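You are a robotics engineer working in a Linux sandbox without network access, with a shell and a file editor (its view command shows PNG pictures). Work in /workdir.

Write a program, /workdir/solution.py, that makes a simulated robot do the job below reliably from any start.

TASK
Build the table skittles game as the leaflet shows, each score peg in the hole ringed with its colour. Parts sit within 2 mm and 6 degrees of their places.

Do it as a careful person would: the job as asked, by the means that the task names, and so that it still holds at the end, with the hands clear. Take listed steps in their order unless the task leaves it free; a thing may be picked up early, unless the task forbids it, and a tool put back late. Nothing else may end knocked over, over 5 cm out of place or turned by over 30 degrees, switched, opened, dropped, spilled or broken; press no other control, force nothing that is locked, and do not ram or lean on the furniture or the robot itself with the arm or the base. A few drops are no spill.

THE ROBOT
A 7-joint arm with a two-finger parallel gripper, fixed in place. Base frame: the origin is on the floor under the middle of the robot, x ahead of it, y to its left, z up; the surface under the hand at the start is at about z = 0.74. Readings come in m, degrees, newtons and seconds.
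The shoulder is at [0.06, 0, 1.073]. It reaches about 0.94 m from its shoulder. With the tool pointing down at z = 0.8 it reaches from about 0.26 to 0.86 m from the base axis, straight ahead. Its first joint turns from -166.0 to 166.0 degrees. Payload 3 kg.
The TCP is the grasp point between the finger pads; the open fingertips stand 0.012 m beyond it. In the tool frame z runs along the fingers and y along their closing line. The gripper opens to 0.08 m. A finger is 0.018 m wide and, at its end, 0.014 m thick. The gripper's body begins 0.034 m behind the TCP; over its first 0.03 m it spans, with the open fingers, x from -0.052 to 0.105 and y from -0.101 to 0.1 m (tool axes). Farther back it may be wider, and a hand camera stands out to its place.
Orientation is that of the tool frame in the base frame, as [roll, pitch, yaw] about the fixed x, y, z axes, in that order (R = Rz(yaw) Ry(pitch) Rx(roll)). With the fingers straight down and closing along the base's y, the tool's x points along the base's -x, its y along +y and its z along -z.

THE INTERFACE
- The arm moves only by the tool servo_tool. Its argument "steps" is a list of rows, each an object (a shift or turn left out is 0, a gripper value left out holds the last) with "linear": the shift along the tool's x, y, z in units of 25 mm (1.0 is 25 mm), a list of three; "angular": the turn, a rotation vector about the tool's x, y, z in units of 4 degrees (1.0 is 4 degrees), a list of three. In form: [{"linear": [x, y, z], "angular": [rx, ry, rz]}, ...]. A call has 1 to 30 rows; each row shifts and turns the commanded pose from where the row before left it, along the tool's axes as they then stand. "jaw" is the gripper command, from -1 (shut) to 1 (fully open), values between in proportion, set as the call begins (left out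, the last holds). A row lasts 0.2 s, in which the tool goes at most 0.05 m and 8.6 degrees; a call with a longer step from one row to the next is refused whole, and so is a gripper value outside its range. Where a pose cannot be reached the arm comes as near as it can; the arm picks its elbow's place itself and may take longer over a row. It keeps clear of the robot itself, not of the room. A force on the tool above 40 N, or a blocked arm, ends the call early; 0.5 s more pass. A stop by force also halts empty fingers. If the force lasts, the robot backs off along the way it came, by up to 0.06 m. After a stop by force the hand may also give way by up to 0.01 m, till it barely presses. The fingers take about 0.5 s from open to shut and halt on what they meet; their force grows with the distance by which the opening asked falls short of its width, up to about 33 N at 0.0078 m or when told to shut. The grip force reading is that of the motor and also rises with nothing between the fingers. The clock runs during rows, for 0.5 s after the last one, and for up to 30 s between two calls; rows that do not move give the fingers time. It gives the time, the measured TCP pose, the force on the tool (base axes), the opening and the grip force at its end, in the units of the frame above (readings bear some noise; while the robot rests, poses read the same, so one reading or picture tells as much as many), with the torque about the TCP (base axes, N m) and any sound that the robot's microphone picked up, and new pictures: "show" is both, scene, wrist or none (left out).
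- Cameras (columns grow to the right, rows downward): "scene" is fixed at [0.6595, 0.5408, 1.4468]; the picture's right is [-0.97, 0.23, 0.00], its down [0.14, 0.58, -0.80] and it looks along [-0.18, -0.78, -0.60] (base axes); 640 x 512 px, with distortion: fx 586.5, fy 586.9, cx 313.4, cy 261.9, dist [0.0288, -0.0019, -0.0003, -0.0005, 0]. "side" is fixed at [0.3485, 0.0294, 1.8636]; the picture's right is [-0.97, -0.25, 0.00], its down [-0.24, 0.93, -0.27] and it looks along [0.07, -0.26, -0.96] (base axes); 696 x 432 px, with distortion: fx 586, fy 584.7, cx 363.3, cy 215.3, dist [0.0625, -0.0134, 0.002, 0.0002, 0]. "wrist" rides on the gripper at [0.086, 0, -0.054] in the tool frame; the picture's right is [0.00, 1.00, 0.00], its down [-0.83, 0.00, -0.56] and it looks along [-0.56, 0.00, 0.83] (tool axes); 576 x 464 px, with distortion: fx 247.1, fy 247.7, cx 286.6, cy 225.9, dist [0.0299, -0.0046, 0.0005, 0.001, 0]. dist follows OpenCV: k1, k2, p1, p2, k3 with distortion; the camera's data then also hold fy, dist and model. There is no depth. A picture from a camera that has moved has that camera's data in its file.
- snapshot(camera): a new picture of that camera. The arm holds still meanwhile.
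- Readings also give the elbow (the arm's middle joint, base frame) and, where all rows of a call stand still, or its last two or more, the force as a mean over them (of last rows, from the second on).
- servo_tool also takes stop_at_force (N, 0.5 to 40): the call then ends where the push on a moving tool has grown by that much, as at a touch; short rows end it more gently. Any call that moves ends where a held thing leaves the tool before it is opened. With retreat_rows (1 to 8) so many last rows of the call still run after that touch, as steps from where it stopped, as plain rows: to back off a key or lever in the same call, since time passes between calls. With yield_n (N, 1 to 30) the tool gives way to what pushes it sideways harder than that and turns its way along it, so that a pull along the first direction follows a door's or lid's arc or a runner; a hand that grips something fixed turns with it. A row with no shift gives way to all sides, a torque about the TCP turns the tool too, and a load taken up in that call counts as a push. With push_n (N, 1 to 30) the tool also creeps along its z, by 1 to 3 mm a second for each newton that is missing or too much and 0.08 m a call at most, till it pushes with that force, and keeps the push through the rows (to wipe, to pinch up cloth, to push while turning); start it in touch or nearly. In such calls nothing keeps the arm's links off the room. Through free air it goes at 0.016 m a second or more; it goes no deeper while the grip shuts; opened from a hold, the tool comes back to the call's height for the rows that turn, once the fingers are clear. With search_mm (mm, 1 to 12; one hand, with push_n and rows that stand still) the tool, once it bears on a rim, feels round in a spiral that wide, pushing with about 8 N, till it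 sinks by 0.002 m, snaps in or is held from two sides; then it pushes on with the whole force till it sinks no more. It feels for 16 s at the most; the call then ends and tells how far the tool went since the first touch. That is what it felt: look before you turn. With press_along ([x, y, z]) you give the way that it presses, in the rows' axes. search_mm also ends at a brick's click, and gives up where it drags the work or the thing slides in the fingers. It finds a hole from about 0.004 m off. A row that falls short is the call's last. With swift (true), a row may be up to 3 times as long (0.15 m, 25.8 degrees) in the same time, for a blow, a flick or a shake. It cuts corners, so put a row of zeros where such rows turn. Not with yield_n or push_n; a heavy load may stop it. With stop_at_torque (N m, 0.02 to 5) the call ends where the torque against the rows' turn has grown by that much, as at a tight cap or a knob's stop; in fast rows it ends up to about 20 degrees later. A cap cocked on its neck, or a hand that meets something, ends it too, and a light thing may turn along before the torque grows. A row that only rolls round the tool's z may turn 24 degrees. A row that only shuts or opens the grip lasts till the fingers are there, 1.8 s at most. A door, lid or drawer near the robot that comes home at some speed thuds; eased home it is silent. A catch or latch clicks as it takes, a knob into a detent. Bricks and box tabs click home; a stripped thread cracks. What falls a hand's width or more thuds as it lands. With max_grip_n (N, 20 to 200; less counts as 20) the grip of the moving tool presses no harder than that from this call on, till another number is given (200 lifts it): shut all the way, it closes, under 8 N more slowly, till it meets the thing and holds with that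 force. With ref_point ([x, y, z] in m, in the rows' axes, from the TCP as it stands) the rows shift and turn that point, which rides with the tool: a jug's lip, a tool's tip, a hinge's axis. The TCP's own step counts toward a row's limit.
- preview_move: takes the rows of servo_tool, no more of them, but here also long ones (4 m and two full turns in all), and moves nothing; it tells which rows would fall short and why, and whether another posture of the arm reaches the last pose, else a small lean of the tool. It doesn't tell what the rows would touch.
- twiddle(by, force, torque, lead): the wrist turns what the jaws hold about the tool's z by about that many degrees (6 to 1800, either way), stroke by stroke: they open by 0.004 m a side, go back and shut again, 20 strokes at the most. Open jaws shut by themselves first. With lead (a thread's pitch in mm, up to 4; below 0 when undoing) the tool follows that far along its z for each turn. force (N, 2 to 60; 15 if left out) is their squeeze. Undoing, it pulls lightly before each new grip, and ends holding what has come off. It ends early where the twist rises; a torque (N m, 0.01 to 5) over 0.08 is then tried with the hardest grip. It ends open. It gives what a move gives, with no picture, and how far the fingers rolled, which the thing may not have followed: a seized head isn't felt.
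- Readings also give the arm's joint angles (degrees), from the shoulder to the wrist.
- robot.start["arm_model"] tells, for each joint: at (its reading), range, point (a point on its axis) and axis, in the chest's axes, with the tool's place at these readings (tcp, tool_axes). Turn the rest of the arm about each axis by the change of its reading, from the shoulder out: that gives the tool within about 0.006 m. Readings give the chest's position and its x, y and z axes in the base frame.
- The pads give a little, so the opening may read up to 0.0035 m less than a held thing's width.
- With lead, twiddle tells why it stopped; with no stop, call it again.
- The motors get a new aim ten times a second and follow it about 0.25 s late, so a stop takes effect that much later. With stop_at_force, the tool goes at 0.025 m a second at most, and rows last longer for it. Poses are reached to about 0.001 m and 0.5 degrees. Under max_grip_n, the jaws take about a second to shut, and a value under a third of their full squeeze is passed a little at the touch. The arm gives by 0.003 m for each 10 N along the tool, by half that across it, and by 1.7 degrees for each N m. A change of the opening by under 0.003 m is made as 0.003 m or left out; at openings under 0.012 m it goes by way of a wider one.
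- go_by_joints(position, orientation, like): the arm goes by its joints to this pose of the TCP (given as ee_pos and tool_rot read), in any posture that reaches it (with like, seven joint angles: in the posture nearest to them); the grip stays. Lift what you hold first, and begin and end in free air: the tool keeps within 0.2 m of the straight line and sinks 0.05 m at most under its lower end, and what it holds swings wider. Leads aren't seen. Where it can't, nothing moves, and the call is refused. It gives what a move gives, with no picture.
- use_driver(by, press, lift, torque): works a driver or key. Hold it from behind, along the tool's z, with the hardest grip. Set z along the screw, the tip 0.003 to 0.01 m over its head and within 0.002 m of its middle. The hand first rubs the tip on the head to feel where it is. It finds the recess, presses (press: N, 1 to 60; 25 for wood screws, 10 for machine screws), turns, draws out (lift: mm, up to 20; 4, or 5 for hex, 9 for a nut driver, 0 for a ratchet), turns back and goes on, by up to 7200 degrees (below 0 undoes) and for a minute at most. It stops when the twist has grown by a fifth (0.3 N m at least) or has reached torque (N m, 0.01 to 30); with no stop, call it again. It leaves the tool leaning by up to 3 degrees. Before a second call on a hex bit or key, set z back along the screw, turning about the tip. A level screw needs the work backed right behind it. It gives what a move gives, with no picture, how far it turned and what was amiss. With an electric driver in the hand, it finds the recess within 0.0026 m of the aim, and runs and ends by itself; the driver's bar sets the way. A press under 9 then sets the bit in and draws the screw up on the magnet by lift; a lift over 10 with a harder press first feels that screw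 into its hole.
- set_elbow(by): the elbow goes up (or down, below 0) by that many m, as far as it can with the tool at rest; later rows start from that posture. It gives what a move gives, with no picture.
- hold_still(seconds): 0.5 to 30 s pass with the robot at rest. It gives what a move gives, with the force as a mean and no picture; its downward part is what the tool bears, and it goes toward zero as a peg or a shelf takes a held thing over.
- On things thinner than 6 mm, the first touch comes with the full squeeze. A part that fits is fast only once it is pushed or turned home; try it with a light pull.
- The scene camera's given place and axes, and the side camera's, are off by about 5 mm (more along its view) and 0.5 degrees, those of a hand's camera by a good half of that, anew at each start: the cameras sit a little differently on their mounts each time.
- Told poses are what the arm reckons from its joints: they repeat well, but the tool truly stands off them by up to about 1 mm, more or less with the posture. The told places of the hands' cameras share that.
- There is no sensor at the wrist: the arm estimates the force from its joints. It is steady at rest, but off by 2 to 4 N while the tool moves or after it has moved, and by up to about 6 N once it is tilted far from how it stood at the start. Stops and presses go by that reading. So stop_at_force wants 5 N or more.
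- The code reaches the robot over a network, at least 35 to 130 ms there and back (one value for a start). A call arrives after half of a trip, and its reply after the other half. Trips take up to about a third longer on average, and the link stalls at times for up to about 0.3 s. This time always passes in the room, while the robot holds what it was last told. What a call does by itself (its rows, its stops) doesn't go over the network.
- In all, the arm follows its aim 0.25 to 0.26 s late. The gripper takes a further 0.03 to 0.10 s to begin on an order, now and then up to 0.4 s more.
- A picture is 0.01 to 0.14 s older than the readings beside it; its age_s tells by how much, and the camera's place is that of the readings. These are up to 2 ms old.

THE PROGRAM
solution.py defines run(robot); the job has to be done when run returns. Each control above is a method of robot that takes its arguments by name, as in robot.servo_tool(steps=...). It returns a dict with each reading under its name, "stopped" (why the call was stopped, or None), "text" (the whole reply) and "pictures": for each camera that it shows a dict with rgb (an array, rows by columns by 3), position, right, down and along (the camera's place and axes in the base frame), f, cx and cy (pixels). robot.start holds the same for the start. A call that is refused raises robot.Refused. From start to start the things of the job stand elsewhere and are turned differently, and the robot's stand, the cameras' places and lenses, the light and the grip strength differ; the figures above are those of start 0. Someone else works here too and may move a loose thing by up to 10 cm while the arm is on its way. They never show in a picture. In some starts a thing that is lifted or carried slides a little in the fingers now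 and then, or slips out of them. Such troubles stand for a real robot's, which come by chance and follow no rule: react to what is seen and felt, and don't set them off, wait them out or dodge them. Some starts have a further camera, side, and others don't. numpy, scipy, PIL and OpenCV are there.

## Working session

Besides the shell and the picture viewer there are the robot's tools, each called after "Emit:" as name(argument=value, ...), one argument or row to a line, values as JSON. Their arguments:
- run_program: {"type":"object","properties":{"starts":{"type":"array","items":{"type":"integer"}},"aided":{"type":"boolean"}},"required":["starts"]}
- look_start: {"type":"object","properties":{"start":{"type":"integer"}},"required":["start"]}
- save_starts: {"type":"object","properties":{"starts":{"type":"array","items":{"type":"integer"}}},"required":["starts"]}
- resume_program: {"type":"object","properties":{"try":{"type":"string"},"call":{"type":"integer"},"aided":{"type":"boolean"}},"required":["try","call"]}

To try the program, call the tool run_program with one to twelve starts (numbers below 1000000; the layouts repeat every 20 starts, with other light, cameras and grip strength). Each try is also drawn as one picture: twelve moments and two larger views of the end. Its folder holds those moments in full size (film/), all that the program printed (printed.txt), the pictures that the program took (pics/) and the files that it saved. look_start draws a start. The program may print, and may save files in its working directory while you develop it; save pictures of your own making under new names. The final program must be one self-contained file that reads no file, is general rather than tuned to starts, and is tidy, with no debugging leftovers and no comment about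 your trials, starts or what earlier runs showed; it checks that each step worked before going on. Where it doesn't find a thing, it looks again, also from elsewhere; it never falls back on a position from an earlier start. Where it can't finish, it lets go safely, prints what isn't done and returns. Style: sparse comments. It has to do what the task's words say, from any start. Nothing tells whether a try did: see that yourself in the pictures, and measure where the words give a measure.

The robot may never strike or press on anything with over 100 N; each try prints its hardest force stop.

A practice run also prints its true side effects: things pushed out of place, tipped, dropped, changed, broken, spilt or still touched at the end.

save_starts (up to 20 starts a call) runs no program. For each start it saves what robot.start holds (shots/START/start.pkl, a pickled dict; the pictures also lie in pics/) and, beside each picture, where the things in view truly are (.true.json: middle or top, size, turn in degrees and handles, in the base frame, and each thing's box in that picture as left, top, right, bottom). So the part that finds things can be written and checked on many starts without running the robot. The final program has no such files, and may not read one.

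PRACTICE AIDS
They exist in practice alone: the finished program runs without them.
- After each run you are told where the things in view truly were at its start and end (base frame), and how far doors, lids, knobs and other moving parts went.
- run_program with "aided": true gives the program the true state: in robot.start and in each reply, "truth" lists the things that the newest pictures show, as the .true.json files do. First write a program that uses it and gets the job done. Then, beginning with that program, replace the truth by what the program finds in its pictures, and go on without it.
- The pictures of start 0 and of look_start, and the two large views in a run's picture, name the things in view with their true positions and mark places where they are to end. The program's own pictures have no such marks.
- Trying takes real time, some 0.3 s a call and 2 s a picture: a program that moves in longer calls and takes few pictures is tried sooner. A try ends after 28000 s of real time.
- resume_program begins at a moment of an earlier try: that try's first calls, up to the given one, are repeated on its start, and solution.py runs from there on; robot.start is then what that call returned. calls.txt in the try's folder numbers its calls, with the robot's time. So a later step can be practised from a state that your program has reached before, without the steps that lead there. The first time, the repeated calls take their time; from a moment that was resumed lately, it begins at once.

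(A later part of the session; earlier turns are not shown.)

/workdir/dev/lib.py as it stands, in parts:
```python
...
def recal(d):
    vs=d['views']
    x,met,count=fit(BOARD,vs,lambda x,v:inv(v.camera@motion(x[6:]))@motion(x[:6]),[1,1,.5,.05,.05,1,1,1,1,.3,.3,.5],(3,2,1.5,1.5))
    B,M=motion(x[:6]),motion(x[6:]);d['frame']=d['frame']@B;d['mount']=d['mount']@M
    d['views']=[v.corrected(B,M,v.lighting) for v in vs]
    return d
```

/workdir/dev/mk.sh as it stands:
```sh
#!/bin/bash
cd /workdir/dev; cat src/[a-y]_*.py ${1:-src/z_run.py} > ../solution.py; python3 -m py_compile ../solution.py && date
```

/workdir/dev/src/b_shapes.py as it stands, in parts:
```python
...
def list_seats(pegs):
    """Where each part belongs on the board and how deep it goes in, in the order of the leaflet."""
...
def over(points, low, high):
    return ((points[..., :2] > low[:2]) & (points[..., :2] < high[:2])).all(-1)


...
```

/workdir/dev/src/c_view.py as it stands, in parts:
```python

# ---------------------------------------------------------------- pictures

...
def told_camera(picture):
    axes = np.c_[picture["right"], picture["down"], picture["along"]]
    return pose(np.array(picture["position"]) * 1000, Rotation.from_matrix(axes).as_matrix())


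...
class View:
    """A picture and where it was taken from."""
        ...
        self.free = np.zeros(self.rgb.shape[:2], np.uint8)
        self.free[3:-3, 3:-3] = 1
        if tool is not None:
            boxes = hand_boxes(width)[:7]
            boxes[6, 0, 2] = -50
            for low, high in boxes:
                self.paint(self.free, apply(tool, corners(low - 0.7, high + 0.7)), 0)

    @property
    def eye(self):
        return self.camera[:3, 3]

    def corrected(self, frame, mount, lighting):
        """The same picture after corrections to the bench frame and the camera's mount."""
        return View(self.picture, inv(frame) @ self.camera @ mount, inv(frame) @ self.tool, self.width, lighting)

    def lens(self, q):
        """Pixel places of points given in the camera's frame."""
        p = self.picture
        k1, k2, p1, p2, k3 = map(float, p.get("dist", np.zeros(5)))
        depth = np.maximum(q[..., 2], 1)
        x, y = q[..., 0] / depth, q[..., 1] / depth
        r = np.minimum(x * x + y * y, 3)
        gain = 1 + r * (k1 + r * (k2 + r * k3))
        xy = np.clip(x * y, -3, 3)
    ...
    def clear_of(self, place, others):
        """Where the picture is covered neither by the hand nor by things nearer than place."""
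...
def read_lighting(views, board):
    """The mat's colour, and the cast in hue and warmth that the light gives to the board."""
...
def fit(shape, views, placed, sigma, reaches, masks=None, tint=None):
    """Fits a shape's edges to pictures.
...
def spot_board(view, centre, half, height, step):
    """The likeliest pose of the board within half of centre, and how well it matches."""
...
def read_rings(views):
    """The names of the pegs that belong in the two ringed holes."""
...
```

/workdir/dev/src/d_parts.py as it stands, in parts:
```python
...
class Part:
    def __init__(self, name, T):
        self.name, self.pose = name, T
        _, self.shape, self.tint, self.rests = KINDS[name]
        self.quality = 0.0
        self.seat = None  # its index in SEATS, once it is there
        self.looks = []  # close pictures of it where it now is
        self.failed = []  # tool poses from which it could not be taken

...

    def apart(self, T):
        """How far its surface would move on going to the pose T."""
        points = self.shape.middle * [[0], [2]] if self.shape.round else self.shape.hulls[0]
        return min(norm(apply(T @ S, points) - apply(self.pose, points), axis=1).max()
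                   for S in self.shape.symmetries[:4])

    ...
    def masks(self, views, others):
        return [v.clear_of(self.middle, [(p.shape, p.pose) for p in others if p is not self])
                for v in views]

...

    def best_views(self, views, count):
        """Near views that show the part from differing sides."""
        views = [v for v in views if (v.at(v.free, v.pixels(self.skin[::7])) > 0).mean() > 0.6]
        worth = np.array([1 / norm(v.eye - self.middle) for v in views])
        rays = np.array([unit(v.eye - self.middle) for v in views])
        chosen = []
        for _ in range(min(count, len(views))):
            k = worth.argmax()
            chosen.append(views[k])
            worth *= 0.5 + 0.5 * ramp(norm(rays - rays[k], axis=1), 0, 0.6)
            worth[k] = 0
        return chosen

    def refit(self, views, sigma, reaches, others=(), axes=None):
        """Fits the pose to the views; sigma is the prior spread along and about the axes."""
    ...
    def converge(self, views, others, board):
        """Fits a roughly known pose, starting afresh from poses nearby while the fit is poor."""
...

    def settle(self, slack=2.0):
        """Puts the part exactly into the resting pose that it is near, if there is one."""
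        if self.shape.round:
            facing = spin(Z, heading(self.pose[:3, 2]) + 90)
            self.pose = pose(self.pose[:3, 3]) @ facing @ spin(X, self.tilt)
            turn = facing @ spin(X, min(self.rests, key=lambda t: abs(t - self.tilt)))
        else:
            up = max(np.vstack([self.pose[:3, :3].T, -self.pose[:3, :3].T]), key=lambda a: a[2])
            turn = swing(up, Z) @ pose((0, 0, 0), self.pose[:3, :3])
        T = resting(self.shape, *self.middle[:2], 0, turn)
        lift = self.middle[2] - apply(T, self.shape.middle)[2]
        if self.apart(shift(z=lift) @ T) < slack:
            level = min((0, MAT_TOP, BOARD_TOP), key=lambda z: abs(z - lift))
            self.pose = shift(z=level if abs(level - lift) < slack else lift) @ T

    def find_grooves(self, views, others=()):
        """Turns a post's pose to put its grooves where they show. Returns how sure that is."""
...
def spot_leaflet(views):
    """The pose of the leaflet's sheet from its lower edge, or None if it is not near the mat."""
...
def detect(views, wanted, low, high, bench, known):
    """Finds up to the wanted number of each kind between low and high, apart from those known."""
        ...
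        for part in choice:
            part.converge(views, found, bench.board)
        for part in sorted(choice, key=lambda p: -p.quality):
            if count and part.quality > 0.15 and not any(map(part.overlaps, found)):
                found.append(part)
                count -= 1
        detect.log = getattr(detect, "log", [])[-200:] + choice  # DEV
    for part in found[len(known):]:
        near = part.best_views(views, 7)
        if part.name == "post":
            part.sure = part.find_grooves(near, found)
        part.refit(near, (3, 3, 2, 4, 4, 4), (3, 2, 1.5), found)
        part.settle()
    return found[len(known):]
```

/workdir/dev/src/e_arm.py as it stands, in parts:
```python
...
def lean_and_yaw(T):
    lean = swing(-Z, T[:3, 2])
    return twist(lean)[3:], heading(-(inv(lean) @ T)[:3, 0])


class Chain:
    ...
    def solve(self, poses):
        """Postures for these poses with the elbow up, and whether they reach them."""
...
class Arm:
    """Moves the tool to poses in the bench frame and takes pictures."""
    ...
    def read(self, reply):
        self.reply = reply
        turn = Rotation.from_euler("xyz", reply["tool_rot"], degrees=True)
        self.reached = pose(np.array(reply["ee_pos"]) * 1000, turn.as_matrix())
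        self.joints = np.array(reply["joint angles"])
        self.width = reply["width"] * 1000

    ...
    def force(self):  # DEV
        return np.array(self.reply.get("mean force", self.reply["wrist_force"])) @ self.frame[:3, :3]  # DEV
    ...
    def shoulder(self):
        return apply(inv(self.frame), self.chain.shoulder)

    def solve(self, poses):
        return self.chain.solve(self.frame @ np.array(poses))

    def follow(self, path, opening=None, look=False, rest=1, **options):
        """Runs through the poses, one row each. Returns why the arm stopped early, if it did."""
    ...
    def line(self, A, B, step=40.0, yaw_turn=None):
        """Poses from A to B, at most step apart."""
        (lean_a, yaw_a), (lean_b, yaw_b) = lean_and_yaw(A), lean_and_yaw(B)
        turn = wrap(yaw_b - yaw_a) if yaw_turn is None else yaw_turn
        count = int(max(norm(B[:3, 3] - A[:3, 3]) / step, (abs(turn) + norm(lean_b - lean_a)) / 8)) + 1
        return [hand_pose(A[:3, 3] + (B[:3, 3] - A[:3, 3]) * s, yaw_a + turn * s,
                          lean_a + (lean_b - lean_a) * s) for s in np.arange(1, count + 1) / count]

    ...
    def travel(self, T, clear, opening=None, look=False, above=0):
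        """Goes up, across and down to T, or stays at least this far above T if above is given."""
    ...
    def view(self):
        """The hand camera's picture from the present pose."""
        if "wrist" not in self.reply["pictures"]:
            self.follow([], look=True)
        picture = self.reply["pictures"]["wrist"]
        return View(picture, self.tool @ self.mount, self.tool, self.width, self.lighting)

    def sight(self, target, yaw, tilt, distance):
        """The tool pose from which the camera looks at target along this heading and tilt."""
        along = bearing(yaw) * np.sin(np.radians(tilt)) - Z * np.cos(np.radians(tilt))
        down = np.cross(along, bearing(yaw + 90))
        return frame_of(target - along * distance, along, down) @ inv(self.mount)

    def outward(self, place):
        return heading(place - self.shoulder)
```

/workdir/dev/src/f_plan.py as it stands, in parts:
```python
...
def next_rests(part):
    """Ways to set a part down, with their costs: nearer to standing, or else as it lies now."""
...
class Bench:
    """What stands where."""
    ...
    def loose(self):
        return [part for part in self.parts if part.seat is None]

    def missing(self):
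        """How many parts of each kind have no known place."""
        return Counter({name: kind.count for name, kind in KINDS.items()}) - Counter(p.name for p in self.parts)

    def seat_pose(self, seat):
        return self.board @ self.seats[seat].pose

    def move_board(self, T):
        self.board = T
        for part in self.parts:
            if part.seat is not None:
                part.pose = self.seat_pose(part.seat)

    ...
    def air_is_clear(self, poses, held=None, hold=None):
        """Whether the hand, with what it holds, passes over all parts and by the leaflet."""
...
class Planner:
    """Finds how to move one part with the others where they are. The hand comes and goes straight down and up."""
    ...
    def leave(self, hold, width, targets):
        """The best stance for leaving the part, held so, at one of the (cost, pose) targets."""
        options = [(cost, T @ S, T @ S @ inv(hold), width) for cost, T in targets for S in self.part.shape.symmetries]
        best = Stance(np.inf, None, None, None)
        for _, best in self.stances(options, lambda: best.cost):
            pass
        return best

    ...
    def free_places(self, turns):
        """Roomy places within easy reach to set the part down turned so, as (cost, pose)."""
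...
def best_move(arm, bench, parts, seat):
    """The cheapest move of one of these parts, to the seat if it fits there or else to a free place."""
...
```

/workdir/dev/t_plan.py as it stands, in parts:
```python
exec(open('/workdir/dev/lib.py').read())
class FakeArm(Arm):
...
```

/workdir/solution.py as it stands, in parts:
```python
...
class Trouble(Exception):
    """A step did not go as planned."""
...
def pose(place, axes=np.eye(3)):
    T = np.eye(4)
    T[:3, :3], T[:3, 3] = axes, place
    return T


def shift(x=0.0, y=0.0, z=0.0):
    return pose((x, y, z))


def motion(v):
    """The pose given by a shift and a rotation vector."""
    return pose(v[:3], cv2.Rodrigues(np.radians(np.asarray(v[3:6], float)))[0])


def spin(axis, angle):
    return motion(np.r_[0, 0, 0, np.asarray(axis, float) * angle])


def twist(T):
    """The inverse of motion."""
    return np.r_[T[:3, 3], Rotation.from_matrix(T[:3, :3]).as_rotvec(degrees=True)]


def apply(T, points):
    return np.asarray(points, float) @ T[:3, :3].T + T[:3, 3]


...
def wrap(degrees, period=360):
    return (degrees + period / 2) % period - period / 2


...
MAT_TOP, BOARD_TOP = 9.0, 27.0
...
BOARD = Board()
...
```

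```bash
cd /workdir; cat > dev/src/g_job.py <<'E'

# ---------------------------------------------------------------- looking

TABLE_HEIGHT = 740
WHOLE_BENCH = (-520, -225), (560, 240)


class Lookout:
    """Keeps the picture of the bench true."""

    def __init__(self, robot):
        self.robot, self.arm, self.bench = robot, Arm(robot), Bench()
        self.held = self.hold = None  # the part in the hand and its pose in the tool frame
        self.surveys = 0

    def clear(self, poses):
        return self.bench.air_is_clear(poses, self.held, self.hold)

    def look(self, sights):
        """Takes a picture for each (target, yaw, tilt, distance) from the nearest pose in reach."""
        arm, views = self.arm, []
        for target, yaw, tilt, distance in sights:
            target = np.array(target, float)
            off = wrap(arm.outward(target) - yaw)
            ways = sorted(itertools.product((0, 0.3, 0.6, 1), (0, 10, 20, 30, -10, -25), (0, 30, 70)),
                          key=lambda w: abs(w[0] * off) * 0.3 + abs(w[1]) + w[2] / 3)
            poses = [arm.sight(target, yaw + a * off, tilt + b, distance + c) for a, b, c in ways]
            for T, reached in zip(poses, arm.solve(poses)[1]):
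                if reached and norm(T[:2, 3] - arm.shoulder[:2]) > 300 and self.clear([T]):
                    arm.travel(T, self.clear, 80, look=True)
                    views.append(arm.view())
                    break
        return views

    def spot_from_above(self, distance):
        """The board's pose in a picture of where it is thought to be, or None."""
        middle = apply(self.bench.board, BOARD.middle)
        for view in self.look([(middle, 90, 20, distance)]):
            T, score = spot_board(view, middle, distance / 2, BOARD_TOP, distance / 170)
            print("   spot", twist(T)[[0, 1, 5]], score)  # DEV
            if score > 0.75:
                return T
        return None

    def find_board(self):
        """Sets the bench frame by the board, as the fixed cameras or else the hand's camera see it."""
        arm = self.arm
        found = [spot_board(View(picture, told_camera(picture)), X * 300, 750, TABLE_HEIGHT + BOARD_TOP, 4)
                 for name, picture in self.robot.start["pictures"].items() if name != "wrist"]
        guesses = [(T, 280) for T, score in sorted(found, key=lambda f: -f[1]) if score > 0.8]
        guesses += [(spin(Z, turn) @ shift(520, 0, TABLE_HEIGHT) @ spin(Z, -90), 480)
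                    for turn in (0, 35, 70, -35, -70)]
        for arm.frame, distance in guesses:
            T = self.spot_from_above(distance)
            if T is not None:
                arm.frame = arm.frame @ T
                return
        raise Trouble("the board was not found")

    def calibrate(self, views, spread, reaches):
        """Corrects the bench frame and the camera's mount so that all views agree on the board."""
        sigma = np.array([5, 5, 5, 0.1, 0.1, 2, 3, 3, 6, 0.5, 0.5, 0.5]) * spread
        x, met, count = fit(BOARD, views, lambda x, v: inv(v.camera @ motion(x[6:])) @ motion(x[:6]), sigma, reaches)
        print("   cal", x, met @ count / count.sum())  # DEV
        if met @ count < 0.5 * max(count.sum(), 500):
            raise Trouble("the board's marks were not seen clearly")
        frame, mount = motion(x[:6]), motion(x[6:])
        self.arm.frame, self.arm.mount = self.arm.frame @ frame, self.arm.mount @ mount
        return [view.corrected(frame, mount) for view in views]

    def survey(self):
        """Pictures of the whole bench, each time from somewhat other places."""
        aside = (0, 1, -1)[self.surveys % 3]
        self.surveys += 1
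        row = np.array([-430, -310, -170, 0, 170, 290, 400, 490]) + 30 * aside
        return self.look([((x, -90, 20), 90 + 35 * aside, 20, 300) for x in row] +
                         [((x, 90, 20), 90 + 35 * aside, 25, 280) for x in row[::-1]])

    def get_bearings(self):
        """Finds the board, the leaflet and the parts."""
        arm, bench = self.arm, self.bench
        self.find_board()
        sights = (0, 12, 210), (-75, 25, 190), (-30, 45, 190), (20, 28, 160), (75, 40, 200), (125, 22, 210)
        close = self.look([(BOARD.middle, 90 + yaw, tilt, distance) for yaw, tilt, distance in sights])
        close = self.calibrate(close, 1, (8, 5, 3, 1.5, 1.5))
        bench.seats = list_seats(read_rings(close))
        views = self.calibrate(close + self.survey(), 0.4, (3, 2, 1.5, 1.5))[len(close):]
        arm.lighting = read_lighting(views, bench.board)
        for view in views:
            view.lighting = arm.lighting
        bench.leaflet = spot_leaflet(views)
        self.update(views, *WHOLE_BENCH)

    def update(self, views, low, high):
        """Checks the loose parts that the views show between low and high, and seeks the missing ones."""
        bench = self.bench
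        for part in bench.loose():
            if not over(part.middle, low, high) or len(part.covers(views, bench.parts)) < 2:
                continue
            found = Part(part.name, part.pose)
            found.converge(views, [p for p in bench.parts if p is not part], bench.board)
            found.settle()
            if found.quality < 0.3:
                print("   gone", part.name, part.middle, found.quality)  # DEV
                bench.parts.remove(part)
            elif part.apart(found.pose) > 3:
                print("   shifted", part.name, part.middle, found.middle, part.apart(found.pose), found.quality)  # DEV
                bench.parts[bench.parts.index(part)] = found
        if bench.missing():
            n = len(bench.parts)  # DEV
            bench.parts += detect(views, bench.missing(), low, high, bench, bench.parts)
            print("   found", [(p.name, p.middle.round(), round(p.tilt), round(p.quality, 2)) for p in bench.parts[n:] if n or p.tilt > 2 or p.quality < 0.45], dict(bench.missing()))  # DEV

    def inspect(self, part):
        """Looks at a loose part from three sides, to know exactly how it lies or where it has gone."""
        bench, middle = self.bench, part.middle
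        views = self.look([(middle, self.arm.outward(middle) + yaw, 38, 190) for yaw in (-65, 55, 175)])
        before = part.pose  # DEV
        part.converge(views, bench.parts, bench.board)
        if part.quality < 0.3:
            print("   lost", part.name, middle, part.quality)  # DEV
            bench.parts.remove(part)
        else:
            part.refine(views, bench.parts)
            part.inspected = True
            print("   inspect %s %s t%.1f q%.2f moved %.1f sure %.2f" % (part.name, part.middle.round(), part.tilt, part.quality, part.apart(before), getattr(part, "sure", 0)))  # DEV
        self.update(views, middle[:2] - 140, middle[:2] + 140)

    def track_board(self, views, looseness=1):
        """Follows the board, which lies loose. Returns whether it was seen."""
        bench, shapes = self.bench, [(p.shape, p.pose) for p in self.bench.parts]

        def moved(x):
            return bench.board @ shift(*x[:2]) @ spin(Z, x[2])

        x, met, count = fit(BOARD, views, lambda x, v: v.inverse @ moved(x), np.array([1, 1, 0.4]) * looseness,
                            (3 * looseness, 3, 2, 1.5), [v.clear_of(v.eye - Z * 2000, shapes) for v in views])
        seen = met @ count > max(0.5 * count.sum(), 25)
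        NOTE.append("b(%.1f %.1f %.1f|%.2f %d)" % (*x, met @ count / max(count.sum(), 1), count.sum()))  # DEV
        if seen:
            bench.move_board(moved(x))
        return seen

    def audit(self):
        """Looks at the game from all sides; parts that are not in their seats count as loose again."""
        bench = self.bench
        middle = apply(bench.board, BOARD.middle)
        views = self.look([(middle, self.arm.outward(middle) + yaw, 32, 240) for yaw in (-70, 10, 90, 175)])
        if not self.track_board(views, 3):
            T = self.spot_from_above(320)
            if T is None:
                raise Trouble("the board was not found again")
            bench.move_board(T)
            self.track_board(views, 3)
        for part in bench.parts:
            if part.seat is not None and not part.is_there(views, bench.parts):
                print(f"The {part.name} is out of its place.")
                part.seat, part.inspected = None, False
        self.update(views, middle[:2] - 200, middle[:2] + 200)
        print("   audit", *NOTE)  # DEV
        NOTE.clear()  # DEV


# ---------------------------------------------------------------- the job

class Job(Lookout):
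    def aim_at(self, move):
        """Checks from above that the part and its neighbours are as thought; returns the tool's goal."""
        arm, bench, part = self.arm, self.bench, move.part
        arm.travel(move.start.tool, self.clear, 80, look=True, above=45)
        view, found = arm.view(), Part(part.name, part.pose)
        quality = found.refit([view], (2, 2, 0, 0, 0, 2), (4, 3, 2, 1.5), [p for p in bench.parts if p is not part])
        NOTE.append("aim(%.1f q%.2f)" % (part.apart(found.pose), quality))  # DEV
        doubted = [p for p in bench.loose() if norm(p.middle - part.middle) < 200
                   and max(p.covers([view], bench.parts), default=1) < 0.3]
        if quality < 0.2 or part.apart(found.pose) > 3:
            doubted.insert(0, part)
        for other in doubted:
            if other.doubts < 2:
                other.doubts += 1
                print("   doubt", other.name, other.middle, other.covers([view], bench.parts), *NOTE)  # DEV
                self.inspect(other)
                return None
        return found.pose @ inv(part.pose) @ move.start.tool if part not in doubted else move.start.tool

    def take(self, move, tool):
        arm, part = self.arm, move.part
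        arm.follow([shift(z=arm.goal[2, 3] - tool[2, 3]) @ tool], move.start.opening, rest=2)
        if arm.move(tool, 5, rest=1, stop_at_force=12) or not arm.near(tool):
            part.failed.append(tool)
            raise Trouble(f"the way to the {part.name} was blocked")
        arm.follow([], 0, rest=3)
        NOTE.append("w%.1f" % arm.width)  # DEV
        if not -3.5 < arm.width - move.grip.width < 1.5:
            part.failed.append(tool)
            self.let_go(move.start.opening)
            raise Trouble(f"the fingers did not close squarely on the {part.name}")
        miss = twist(inv(arm.tool) @ tool) * [1, 0, 1, 0, 1, 0]
        self.held, self.hold, self.span = part, motion(miss) @ inv(move.grip.pose), move.grip.width

    def let_go(self, opening):
        """Opens the fingers and rises clear of what they held."""
        arm = self.arm
        arm.follow([], opening, rest=2)
        self.held = None
        arm.move(shift(z=55) @ arm.goal, 15, look=True)

    def check_hold(self):
        """Finds the held part in the picture. Returns whether it has slid in the fingers."""
        arm, part = self.arm, self.held
        if arm.width < self.span - 4:
            raise Trouble(f"the {part.name} slipped from the fingers")
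        view, tool = arm.view(), arm.tool
        part.pose = tool @ self.hold
        firm = part.refit([view], (0.6, 0.3, 0.5, 0, 0.7, 0), (3, 2, 1.5), axes=tool), part.pose
        slid = 0, None
        for depth, turn in [(0, 0), (6, 0), (0, 10), (0, -10), (0, 22), (0, -22)][:1 if firm[0] > 0.6 else 6]:
            part.pose = tool @ shift(z=depth) @ spin(Y, turn) @ self.hold
            quality = part.refit([view], (5, 0.3, 6, 0, 8, 0), (14, 9, 5, 3, 2, 1.5), axes=tool)
            slid = max(slid, (quality, part.pose), key=lambda f: f[0])
        has_slid = slid[0] > max(firm[0] + 0.12, 0.25)
        NOTE.append("h(%.1f %.1f %.1f q%.2f/%.2f)" % (*twist(inv(tool) @ (slid if has_slid else firm)[1] @ inv(self.hold))[[0, 2, 4]], firm[0], slid[0]))  # DEV
        part.pose = (slid if has_slid else firm)[1]
        if has_slid:
            self.hold = inv(tool) @ part.pose
        return has_slid

    def carry(self, targets, above):
        """Brings the held part to this height above the best of the targets; returns the stance there."""
        arm = self.arm
        for _ in range(4):
            end = Planner(arm, self.bench, self.held).leave(self.hold, self.span, targets)
            if end.tool is None:
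                raise Trouble(f"there is no room to leave the {self.held.name} as it is held")
            arm.travel(end.tool, self.clear, look=True, above=above)
            if not self.check_hold():
                return end
        raise Trouble(f"the {self.held.name} keeps sliding in the fingers")

    def insert(self, seat):
        """Puts the held part into its seat. Returns whether it went in."""
        arm, bench, part, depth = self.arm, self.bench, self.held, self.bench.seats[seat].depth
        end = self.carry([(0, bench.seat_pose(seat))], depth + 20)
        place = inv(bench.board) @ end.part_pose

        def goal(height):
            return shift(z=height) @ bench.board @ place @ inv(part.pose) @ arm.tool

        if not self.track_board([arm.view()]) and not self.track_board([arm.view()], 4):
            raise Trouble("the board is not where it was")
        entry = goal(depth + 7)
        path = [shift(z=arm.goal[2, 3] - entry[2, 3]) @ entry]
        if arm.follow(path + arm.line(path[0], entry, 5), look=True, stop_at_force=10):
            raise Trouble(f"something is in the way of the {part.name}")
        if self.check_hold():
            return False
        self.track_board([arm.view()])
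        home = goal(0)
        arm.move(shift(z=depth + 3) @ home, rest=2)
        arm.move(shift(z=-3.5) @ home, 2, rest=0, stop_at_force=8)
        NOTE.append("end%.1f F%.0f" % (arm.tool[2, 3] - home[2, 3], arm.force[2]))  # DEV
        if arm.tool[2, 3] > home[2, 3] + 1.5:
            arm.follow([], rest=3, push_n=12, search_mm=2, press_along=(-arm.tool[2, :3]).tolist())
            NOTE.append("SEARCH%s" % (arm.tool[:3, 3] - home[:3, 3]).round(1))  # DEV
        if abs(arm.tool[2, 3] - home[2, 3]) > 1.5 or arm.width < self.span - 4:
            return False
        arm.follow([arm.tool], rest=0)
        part.seat, part.pose = seat, bench.seat_pose(seat)
        self.let_go(end.opening)
        self.track_board([arm.view()])
        if not part.is_there([arm.view()], bench.parts):
            self.audit()
        return True

    def set_down(self, targets):
        """Leaves the held part at one of these free places, to be taken anew."""
        arm, part = self.arm, self.held
        end = self.carry(targets, 20)
        hold = inv(arm.tool) @ part.pose
        home = end.part_pose @ inv(hold)
        stopped = arm.move(shift(z=5) @ home, 5, rest=0, stop_at_force=8)
        stopped = stopped or arm.move(shift(z=-3.5) @ home, 1.5, rest=0, stop_at_force=6)
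        NOTE.append("down%.1f F%.0f" % (arm.tool[2, 3] - home[2, 3], arm.force[2]))  # DEV
        if arm.tool[2, 3] > home[2, 3] + 5 or arm.width < self.span - 4:
            raise Trouble(f"the {part.name} could not be set down")
        arm.follow([arm.tool], rest=0)
        part.pose, part.inspected, part.doubts, part.failed = arm.tool @ hold, False, 0, []
        part.settle()
        self.let_go(end.opening)

    def choose(self, seat):
        """The next move toward filling the seat: strays on the board first, neighbours in the way last."""
        bench = self.bench
        mine = [p for p in bench.loose() if p.name == bench.seats[seat].name]
        near = [p for p in bench.loose() if any(p.gap(other) < 45 for other in mine if other is not p)]
        for parts in (list(filter(bench.on_board, bench.loose())), mine, near):
            move = best_move(self.arm, bench, parts, seat)
            unsure = [p for p in ([move.part] if move else parts) if not p.inspected and (not move or p.is_tricky)]
            if unsure:
                return self.inspect(unsure[0])
            if move:
                return move
        raise Trouble(f"no {bench.seats[seat].name} can be taken")

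    def step(self, seat):
        """Looks at what needs looking at, then moves one part."""
        for _ in range(8):
            move = self.choose(seat)
            tool = self.aim_at(move) if move else None
            if tool is not None:
                break
        else:
            raise Trouble("the parts could not be made out")
        NOTE.insert(0, "%d %.0fs %s %s p%d L%d" % (seat, self.arm.reply["time"], move.part.name, move.part.middle.round(), move.grip.pitch, norm(lean_and_yaw(tool)[0])))  # DEV
        self.take(move, tool)
        if move.seat is None:
            self.set_down(move.targets)
        elif not any(self.insert(seat) for _ in range(3)):
            raise Trouble(f"the {move.part.name} would not go in")

    def free_hand(self):
        """Sets down what the hand still holds, or notes that it is lost."""
        arm, part = self.arm, self.held
        for _ in range(3):
            if self.held is None or arm.width < self.span - 4:
                break
            planner = Planner(arm, self.bench, part)
            as_held = pose((0, 0, 0), (arm.tool @ self.hold)[:3, :3])
            targets = [(cost + extra, T) for extra, turns in next_rests(Part(part.name, as_held)) + [(60, [as_held])]
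                       for cost, T in planner.free_places(turns)]
            try:
                self.set_down(targets)
            except Trouble as trouble:
                print(f"Trouble: {trouble}.")
        if self.held:
            self.bench.parts.remove(part)
            if arm.width > self.span - 4:
                arm.move(shift(z=MAT_TOP + 12 - arm.goal[2, 3]) @ arm.goal, 3, stop_at_force=6)
            self.let_go(min(arm.width + 10, 80))

    def open_seats(self):
        return [k for k in range(len(self.bench.seats)) if all(p.seat != k for p in self.bench.parts)]

    def build(self):
        """Fills the seats in order until an audit finds them all filled or no try is left."""
        bench, tries, audited, sought = self.bench, Counter(), False, 0
        while True:
            seats = [k for k in self.open_seats() if tries[k] < 8]
            if any(bench.seats[k].name == "post" for k in self.open_seats()):
                seats = [k for k in seats if not bench.seats[k].name.endswith("rail")]
            if not seats and audited:
                return
            try:
                sought = sought + 1 if bench.missing() else 0
                if 0 < sought <= 3:
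                    self.update(self.survey(), *WHOLE_BENCH)
                elif not audited and (not seats or audited is None):
                    audited = True
                    self.audit()
                else:
                    tries[seats[0]] += 1
                    audited = False
                    self.step(seats[0])
            except (Trouble, self.robot.Refused) as trouble:
                print(f"Trouble: {trouble}.")
                self.free_hand()
                audited = None
                for part in bench.loose():
                    part.inspected = False
            finally:  # DEV
                print(*NOTE)  # DEV
                NOTE.clear()  # DEV
                dump_state(self)  # DEV
E
cat > dev/src/z_run.py <<'E'


def run(robot):
    job = Job(robot)
    try:
        job.get_bearings()
        job.build()
    except (Trouble, robot.Refused) as trouble:
        print(f"Stopped: {trouble}.")
    left = [job.bench.seats[k].name for k in job.open_seats()]
    print("Not in place: " + ", ".join(left) if left else "The game is built." if job.bench.seats else "Nothing is built.")
    print("time", job.arm.reply["time"])  # DEV
E
cat > dev/src/a_zdev.py <<'E'
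import pickle, zlib  # DEV
np.set_printoptions(suppress=True, precision=2, linewidth=200)  # DEV
NOTE, LOG, STATES = [], [], []  # DEV
def log_view(arm, job=[None]):  # DEV
    p = arm.reply["pictures"]["wrist"]; key = zlib.crc32(np.ascontiguousarray(p["rgb"]).tobytes())  # DEV
    if not LOG or LOG[-1]["key"] != key:  # DEV
        import sys  # DEV
        j = arm.job  # DEV
        LOG.append(dict(key=key, call=arm.calls, who=[sys._getframe(k).f_code.co_name for k in (2, 3)], meta={k: v for k, v in p.items() if k != "rgb"}, reached=arm.reached, frame=arm.frame, mount=arm.mount, width=arm.width, lighting=arm.lighting, board=j.bench.board, leaflet=j.bench.leaflet, hold=j.hold, held=j.bench.parts.index(j.held) if j.held in j.bench.parts else None, parts=[(q.name, q.pose, q.seat) for q in j.bench.parts]))  # DEV
def dump_state(job):  # DEV
    a, b = job.arm, job.bench  # DEV
    STATES.append(dict(call=a.calls, frame=a.frame, mount=a.mount, lighting=a.lighting, aim=a.aim, board=b.board, leaflet=b.leaflet, seats=[tuple(s) for s in b.seats], parts=[(q.name, q.pose, q.seat) for q in b.parts]))  # DEV
    pickle.dump(dict(log=LOG, states=STATES, start={k: v for k, v in job.robot.start.items() if k != "pictures"}), open("log.pkl", "wb"))  # DEV
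E
python3 - <<'E'
def sub(f,a,b,n=1):
    s=open(f).read(); assert a in s,(f,a); open(f,'w').write(s.replace(a,b) if n==0 else s.replace(a,b,n))
f='/workdir/dev/src/c_view.py'
sub(f,'def corrected(self, frame, mount, lighting):','def corrected(self, frame, mount):')
sub(f,'inv(frame) @ self.tool, self.width, lighting)','inv(frame) @ self.tool, self.width, self.lighting)')
sub('/workdir/dev/lib.py','v.corrected(B,M,v.lighting)','v.corrected(B,M)')
f='/workdir/dev/src/d_parts.py'
sub(f,'''        self.seat = None  # its index in SEATS, once it is there
        self.looks = []  # close pictures of it where it now is
''','''        self.seat = None  # the number of its seat, once it is there
        self.inspected = False  # whether it has been seen from close by where it now is
        self.doubts = 0  # how often a picture from above has not shown it there
''')
sub(f,'''    def apart(self, T):''','''    @property
    def is_tricky(self):
        """Whether pictures from afar tell too little to take it by."""
        return self.name == "post" or self.tilt > 0.5 or self.quality < 0.45

    def gap(self, other):
        return cKDTree(self.skin).query(other.skin)[0].min()

    def apart(self, T):''')
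sub(f,'''    def best_views(self''','''    def covers(self, views, others):
        """The cover in each view that has most of the part's place in sight."""
        return [cover for cover, seen in map(self.cover, views, self.masks(views, others)) if seen > 0.6]

    def is_there(self, views, others):
        """Whether the views show the part at its pose."""
        found = Part(self.name, self.pose)
        found.refit(views, (2, 2, 1, 2, 2, 2), (4, 3, 2, 1.5), [p for p in others if p is not self])
        NOTE.append("%s(%.1f q%.2f m%.2f)" % (self.name[:2], self.apart(found.pose), found.quality, found.met))  # DEV
        return found.met > 0.2 and self.apart(found.pose) < 4

    def best_views(self''')
sub(f,'''    def settle(self, slack=2.0):''','''    def refine(self, views, others):
        if self.name == "post":
            self.sure = self.find_grooves(views, others)
        self.refit(views, (3, 3, 2, 4, 4, 4), (3, 2, 1.5), others)
        self.settle()

    def settle(self, slack=2.0):''')
sub(f,'''        near = part.best_views(views, 7)
        if part.name == "post":
            part.sure = part.find_grooves(near, found)
        part.refit(near, (3, 3, 2, 4, 4, 4), (3, 2, 1.5), found)
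        part.settle()
''','''        part.refine(part.best_views(views, 7), found)
''')
f='/workdir/dev/src/e_arm.py'
sub(f,'''        self.reply = reply
''','''        self.reply = reply
        self.calls = getattr(self, "calls", -1) + 1  # DEV
''')
sub(f,'''        picture = self.reply["pictures"]["wrist"]
        return View(picture, self.tool @ self.mount, self.tool, self.width, self.lighting)
''','''        if self.seen is None:
            log_view(self)  # DEV
            self.seen = View(self.reply["pictures"]["wrist"], self.tool @ self.mount, self.tool, self.width, self.lighting)
        return self.seen
''')
sub(f,'''        self.reply = reply
''','''        self.reply, self.seen = reply, None
''')
sub('/workdir/dev/src/g_job.py','''        self.surveys = 0
''','''        self.surveys = 0
        self.arm.job = self  # DEV
''')
E
dev/mk.sh; python3 -c "
import solution"
```

```text
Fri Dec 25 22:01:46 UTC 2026
```

Emit:
run_program(
  starts=[20],
)

```text
start 20: the program ran to its end; ended at 1822 s after 823 calls; force stops 0; side effects: none; picture: runs/015_start20/film.png
truly, at the start (base frame, m): skittle table middle [0.414, -0.272, 0.758], turned -135.0 degrees; corner post middle [0.79, -0.016, 0.764], turned 18.0 degrees; corner post middle [0.672, 0.014, 0.773], turned 140.0 degrees; corner post middle [0.624, -0.162, 0.773], turned 133.0 degrees; corner post middle [0.617, -0.235, 0.773], turned 82.0 degrees; long rail middle [0.499, 0.025, 0.766], turned -135.0 degrees; short rail middle [0.686, -0.044, 0.763], turned 46.0 degrees; long rail middle [0.528, -0.005, 0.766], turned -135.0 degrees; short rail middle [0.588, -0.064, 0.766], turned -135.0 degrees; small skittle middle [0.156, -0.322, 0.78], turned -163.0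 degrees; small skittle middle [0.257, -0.404, 0.78], turned 66.0 degrees; small skittle middle [0.12, -0.591, 0.771], turned 107.0 degrees; small skittle middle [0.011, -0.493, 0.771], turned 180.0 degrees; king skittle middle [0.207, -0.311, 0.786], turned 67.0 degrees; small skittle middle [0.175, -0.633, 0.771], turned -109.0 degrees; small skittle middle [0.187, -0.38, 0.78], turned 30.0 degrees
truly, at the end (base frame, m): skittle table middle [0.413, -0.271, 0.758], turned -135.0 degrees; corner post middle [0.282, -0.29, 0.781], turned -45.0 degrees; corner post middle [0.43, -0.14, 0.781], turned -135.0 degrees; corner post middle [0.544, -0.253, 0.781], turned 135.0 degrees; corner post middle [0.397, -0.402, 0.781], turned 45.0 degrees; long rail middle [0.357, -0.215, 0.781], turned -135.0 degrees; short rail middle [0.487, -0.197, 0.781], turned -45.0 degrees; long rail middle [0.471, -0.327, 0.781], turned -135.0 degrees; short rail middle [0.34, -0.346, 0.781], turned 135.0 degrees; small skittle middle [0.109, -0.506, 0.78], turned -103.0 degrees; small skittle middle [0.396, -0.251, 0.795], turned 62.0 degrees; small skittle middle [0.358, -0.289, 0.795], turned -143.0 degrees; small skittle middle [0.434, -0.327, 0.795], turned 91.0 degrees; king skittle middle [0.396, -0.289, 0.801], turned -38.0 degrees; small skittle middle [0.434, -0.288, 0.795], turned -27.0 degrees; small skittle middle [0.396, -0.327, 0.795], turned -58.0 degrees
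 q0.71 m0.86) sh(0.6 q0.75 m0.84) sh(0.3 q0.61 m0.80) po(0.6 q0.65 m0.82) po(0.9 q0.53 m0.66) po(0.7 q0.55 m0.77) po(0.5 q0.61 m0.77) ki(0.5 q0.75 m0.89) sk(0.8 q0.56 m0.87) sk(0.7 q0.52 m0.86) sk(0.9 q0.50 m0.82) sk(0.4 q0.59 m0.88) sk(0.7 q0.49 m0.83) sk(0.6 q0.53 m0.85) sk(0.6 q0.58 m0.86) bl(1.4 q0.30 m0.60)

   doubt red peg [-219.31   84.5    31.02] [np.float64(0.6360410830999067)] aim(0.6 q0.14)
   lost red peg [-219.31   84.5    31.02] 0.06309941772314401
   found [('red peg', array([-233.,   95.,   15.]), 90, np.float64(0.89))] {}
   inspect red peg [-233.   95.   15.] t90.0 q0.92 moved 0.1 sure 0.00
18 1430s red peg [-233.   95.   15.] p90 L0 aim(0.6 q0.14) aim(0.4 q0.97) w10.8 h(0.2 0.2 -0.3 q0.74/0.83) down-0.1 F2
   inspect red peg [-239.   85.   15.] t90.0 q0.92 moved 0.8 sure 0.00
18 1482s red peg [-239.   85.   15.] p90 L0 aim(0.2 q0.96) w10.6 h(0.2 0.2 -0.3 q0.81/0.86) down-0.3 F2
   inspect red peg [-240.   85.   15.] t90.0 q0.91 moved 0.5 sure 0.00
18 1535s red peg [-240.   85.   15.] p90 L0 aim(0.3 q0.98) w10.8 h(0.3 0.2 -0.3 q0.84/0.86) down-0.2 F2
   inspect red peg [-239.   85.   15.] t90.0 q0.94 moved 0.5 sure 0.00
18 1586s red peg [-239.   85.   15.] p90 L0 aim(0.2 q0.96) w10.6 h(0.4 0.2 -0.3 q0.84/0.83) down-0.1 F2
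   inspect red peg [-240.   85.   15.] t90.0 q0.95 moved 0.3 sure 0.00
18 1638s red peg [-240.   85.   15.] p90 L0 aim(0.2 q0.97) w11.0 h(0.4 0.2 -0.2 q0.75/0.83) down-0.2 F3
   inspect red peg [-240.   85.   15.] t90.0 q0.93 moved 0.5 sure 0.00
18 1689s red peg [-240.   85.   15.] p90 L0 aim(0.2 q0.97) w10.6 h(-0.6 1.3 -3.0 q0.66/0.81) h(-0.0 0.0 -0.0 q0.86/0.84) down-1.1 F2
   inspect red peg [-239.   86.   15.] t90.0 q0.93 moved 1.5 sure 0.00
18 1743s red peg [-239.   86.   15.] p90 L0 aim(0.2 q0.95) w10.8 h(-0.6 1.3 -2.4 q0.71/0.83) h(-0.0 0.0 -0.1 q0.81/0.84) down-1.2 F2
19 1777s top [282.  10.  35.] p0 L0 aim(0.1 q0.61) w9.5 h(0.2 0.2 -0.0 q0.51/0.57) b(-0.0 -0.0 -0.0|1.00 113) h(0.2 0.2 0.0 q0.28/0.30) b(0.1 -0.1 -0.0|1.00 104) end-0.5 F2 b(-0.2 0.2 0.0|1.00 100) to(0.6 q0.72 m0.88)
   audit b(0.0 -0.1 0.0|0.95 408) lo(1.1 q0.65 m0.81) lo(0.9 q0.72 m0.87) sh(0.9 q0.74 m0.83) sh(0.6 q0.63 m0.83) po(0.6 q0.65 m0.81) po(1.0 q0.51 m0.65) po(0.9 q0.52 m0.70) po(0.8 q0.56 m0.71) ki(0.5 q0.73 m0.86) sk(0.7 q0.58 m0.88) sk(0.8 q0.52 m0.85) sk(0.7 q0.52 m0.89) sk(0.4 q0.55 m0.84) sk(0.8 q0.46 m0.76) sk(0.6 q0.55 m0.90) sk(0.6 q0.55 m0.83) bl(1.0 q0.26 m0.59) to(0.9 q0.70 m0.84)

Not in place: skittle, red peg
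time 1821.7
```

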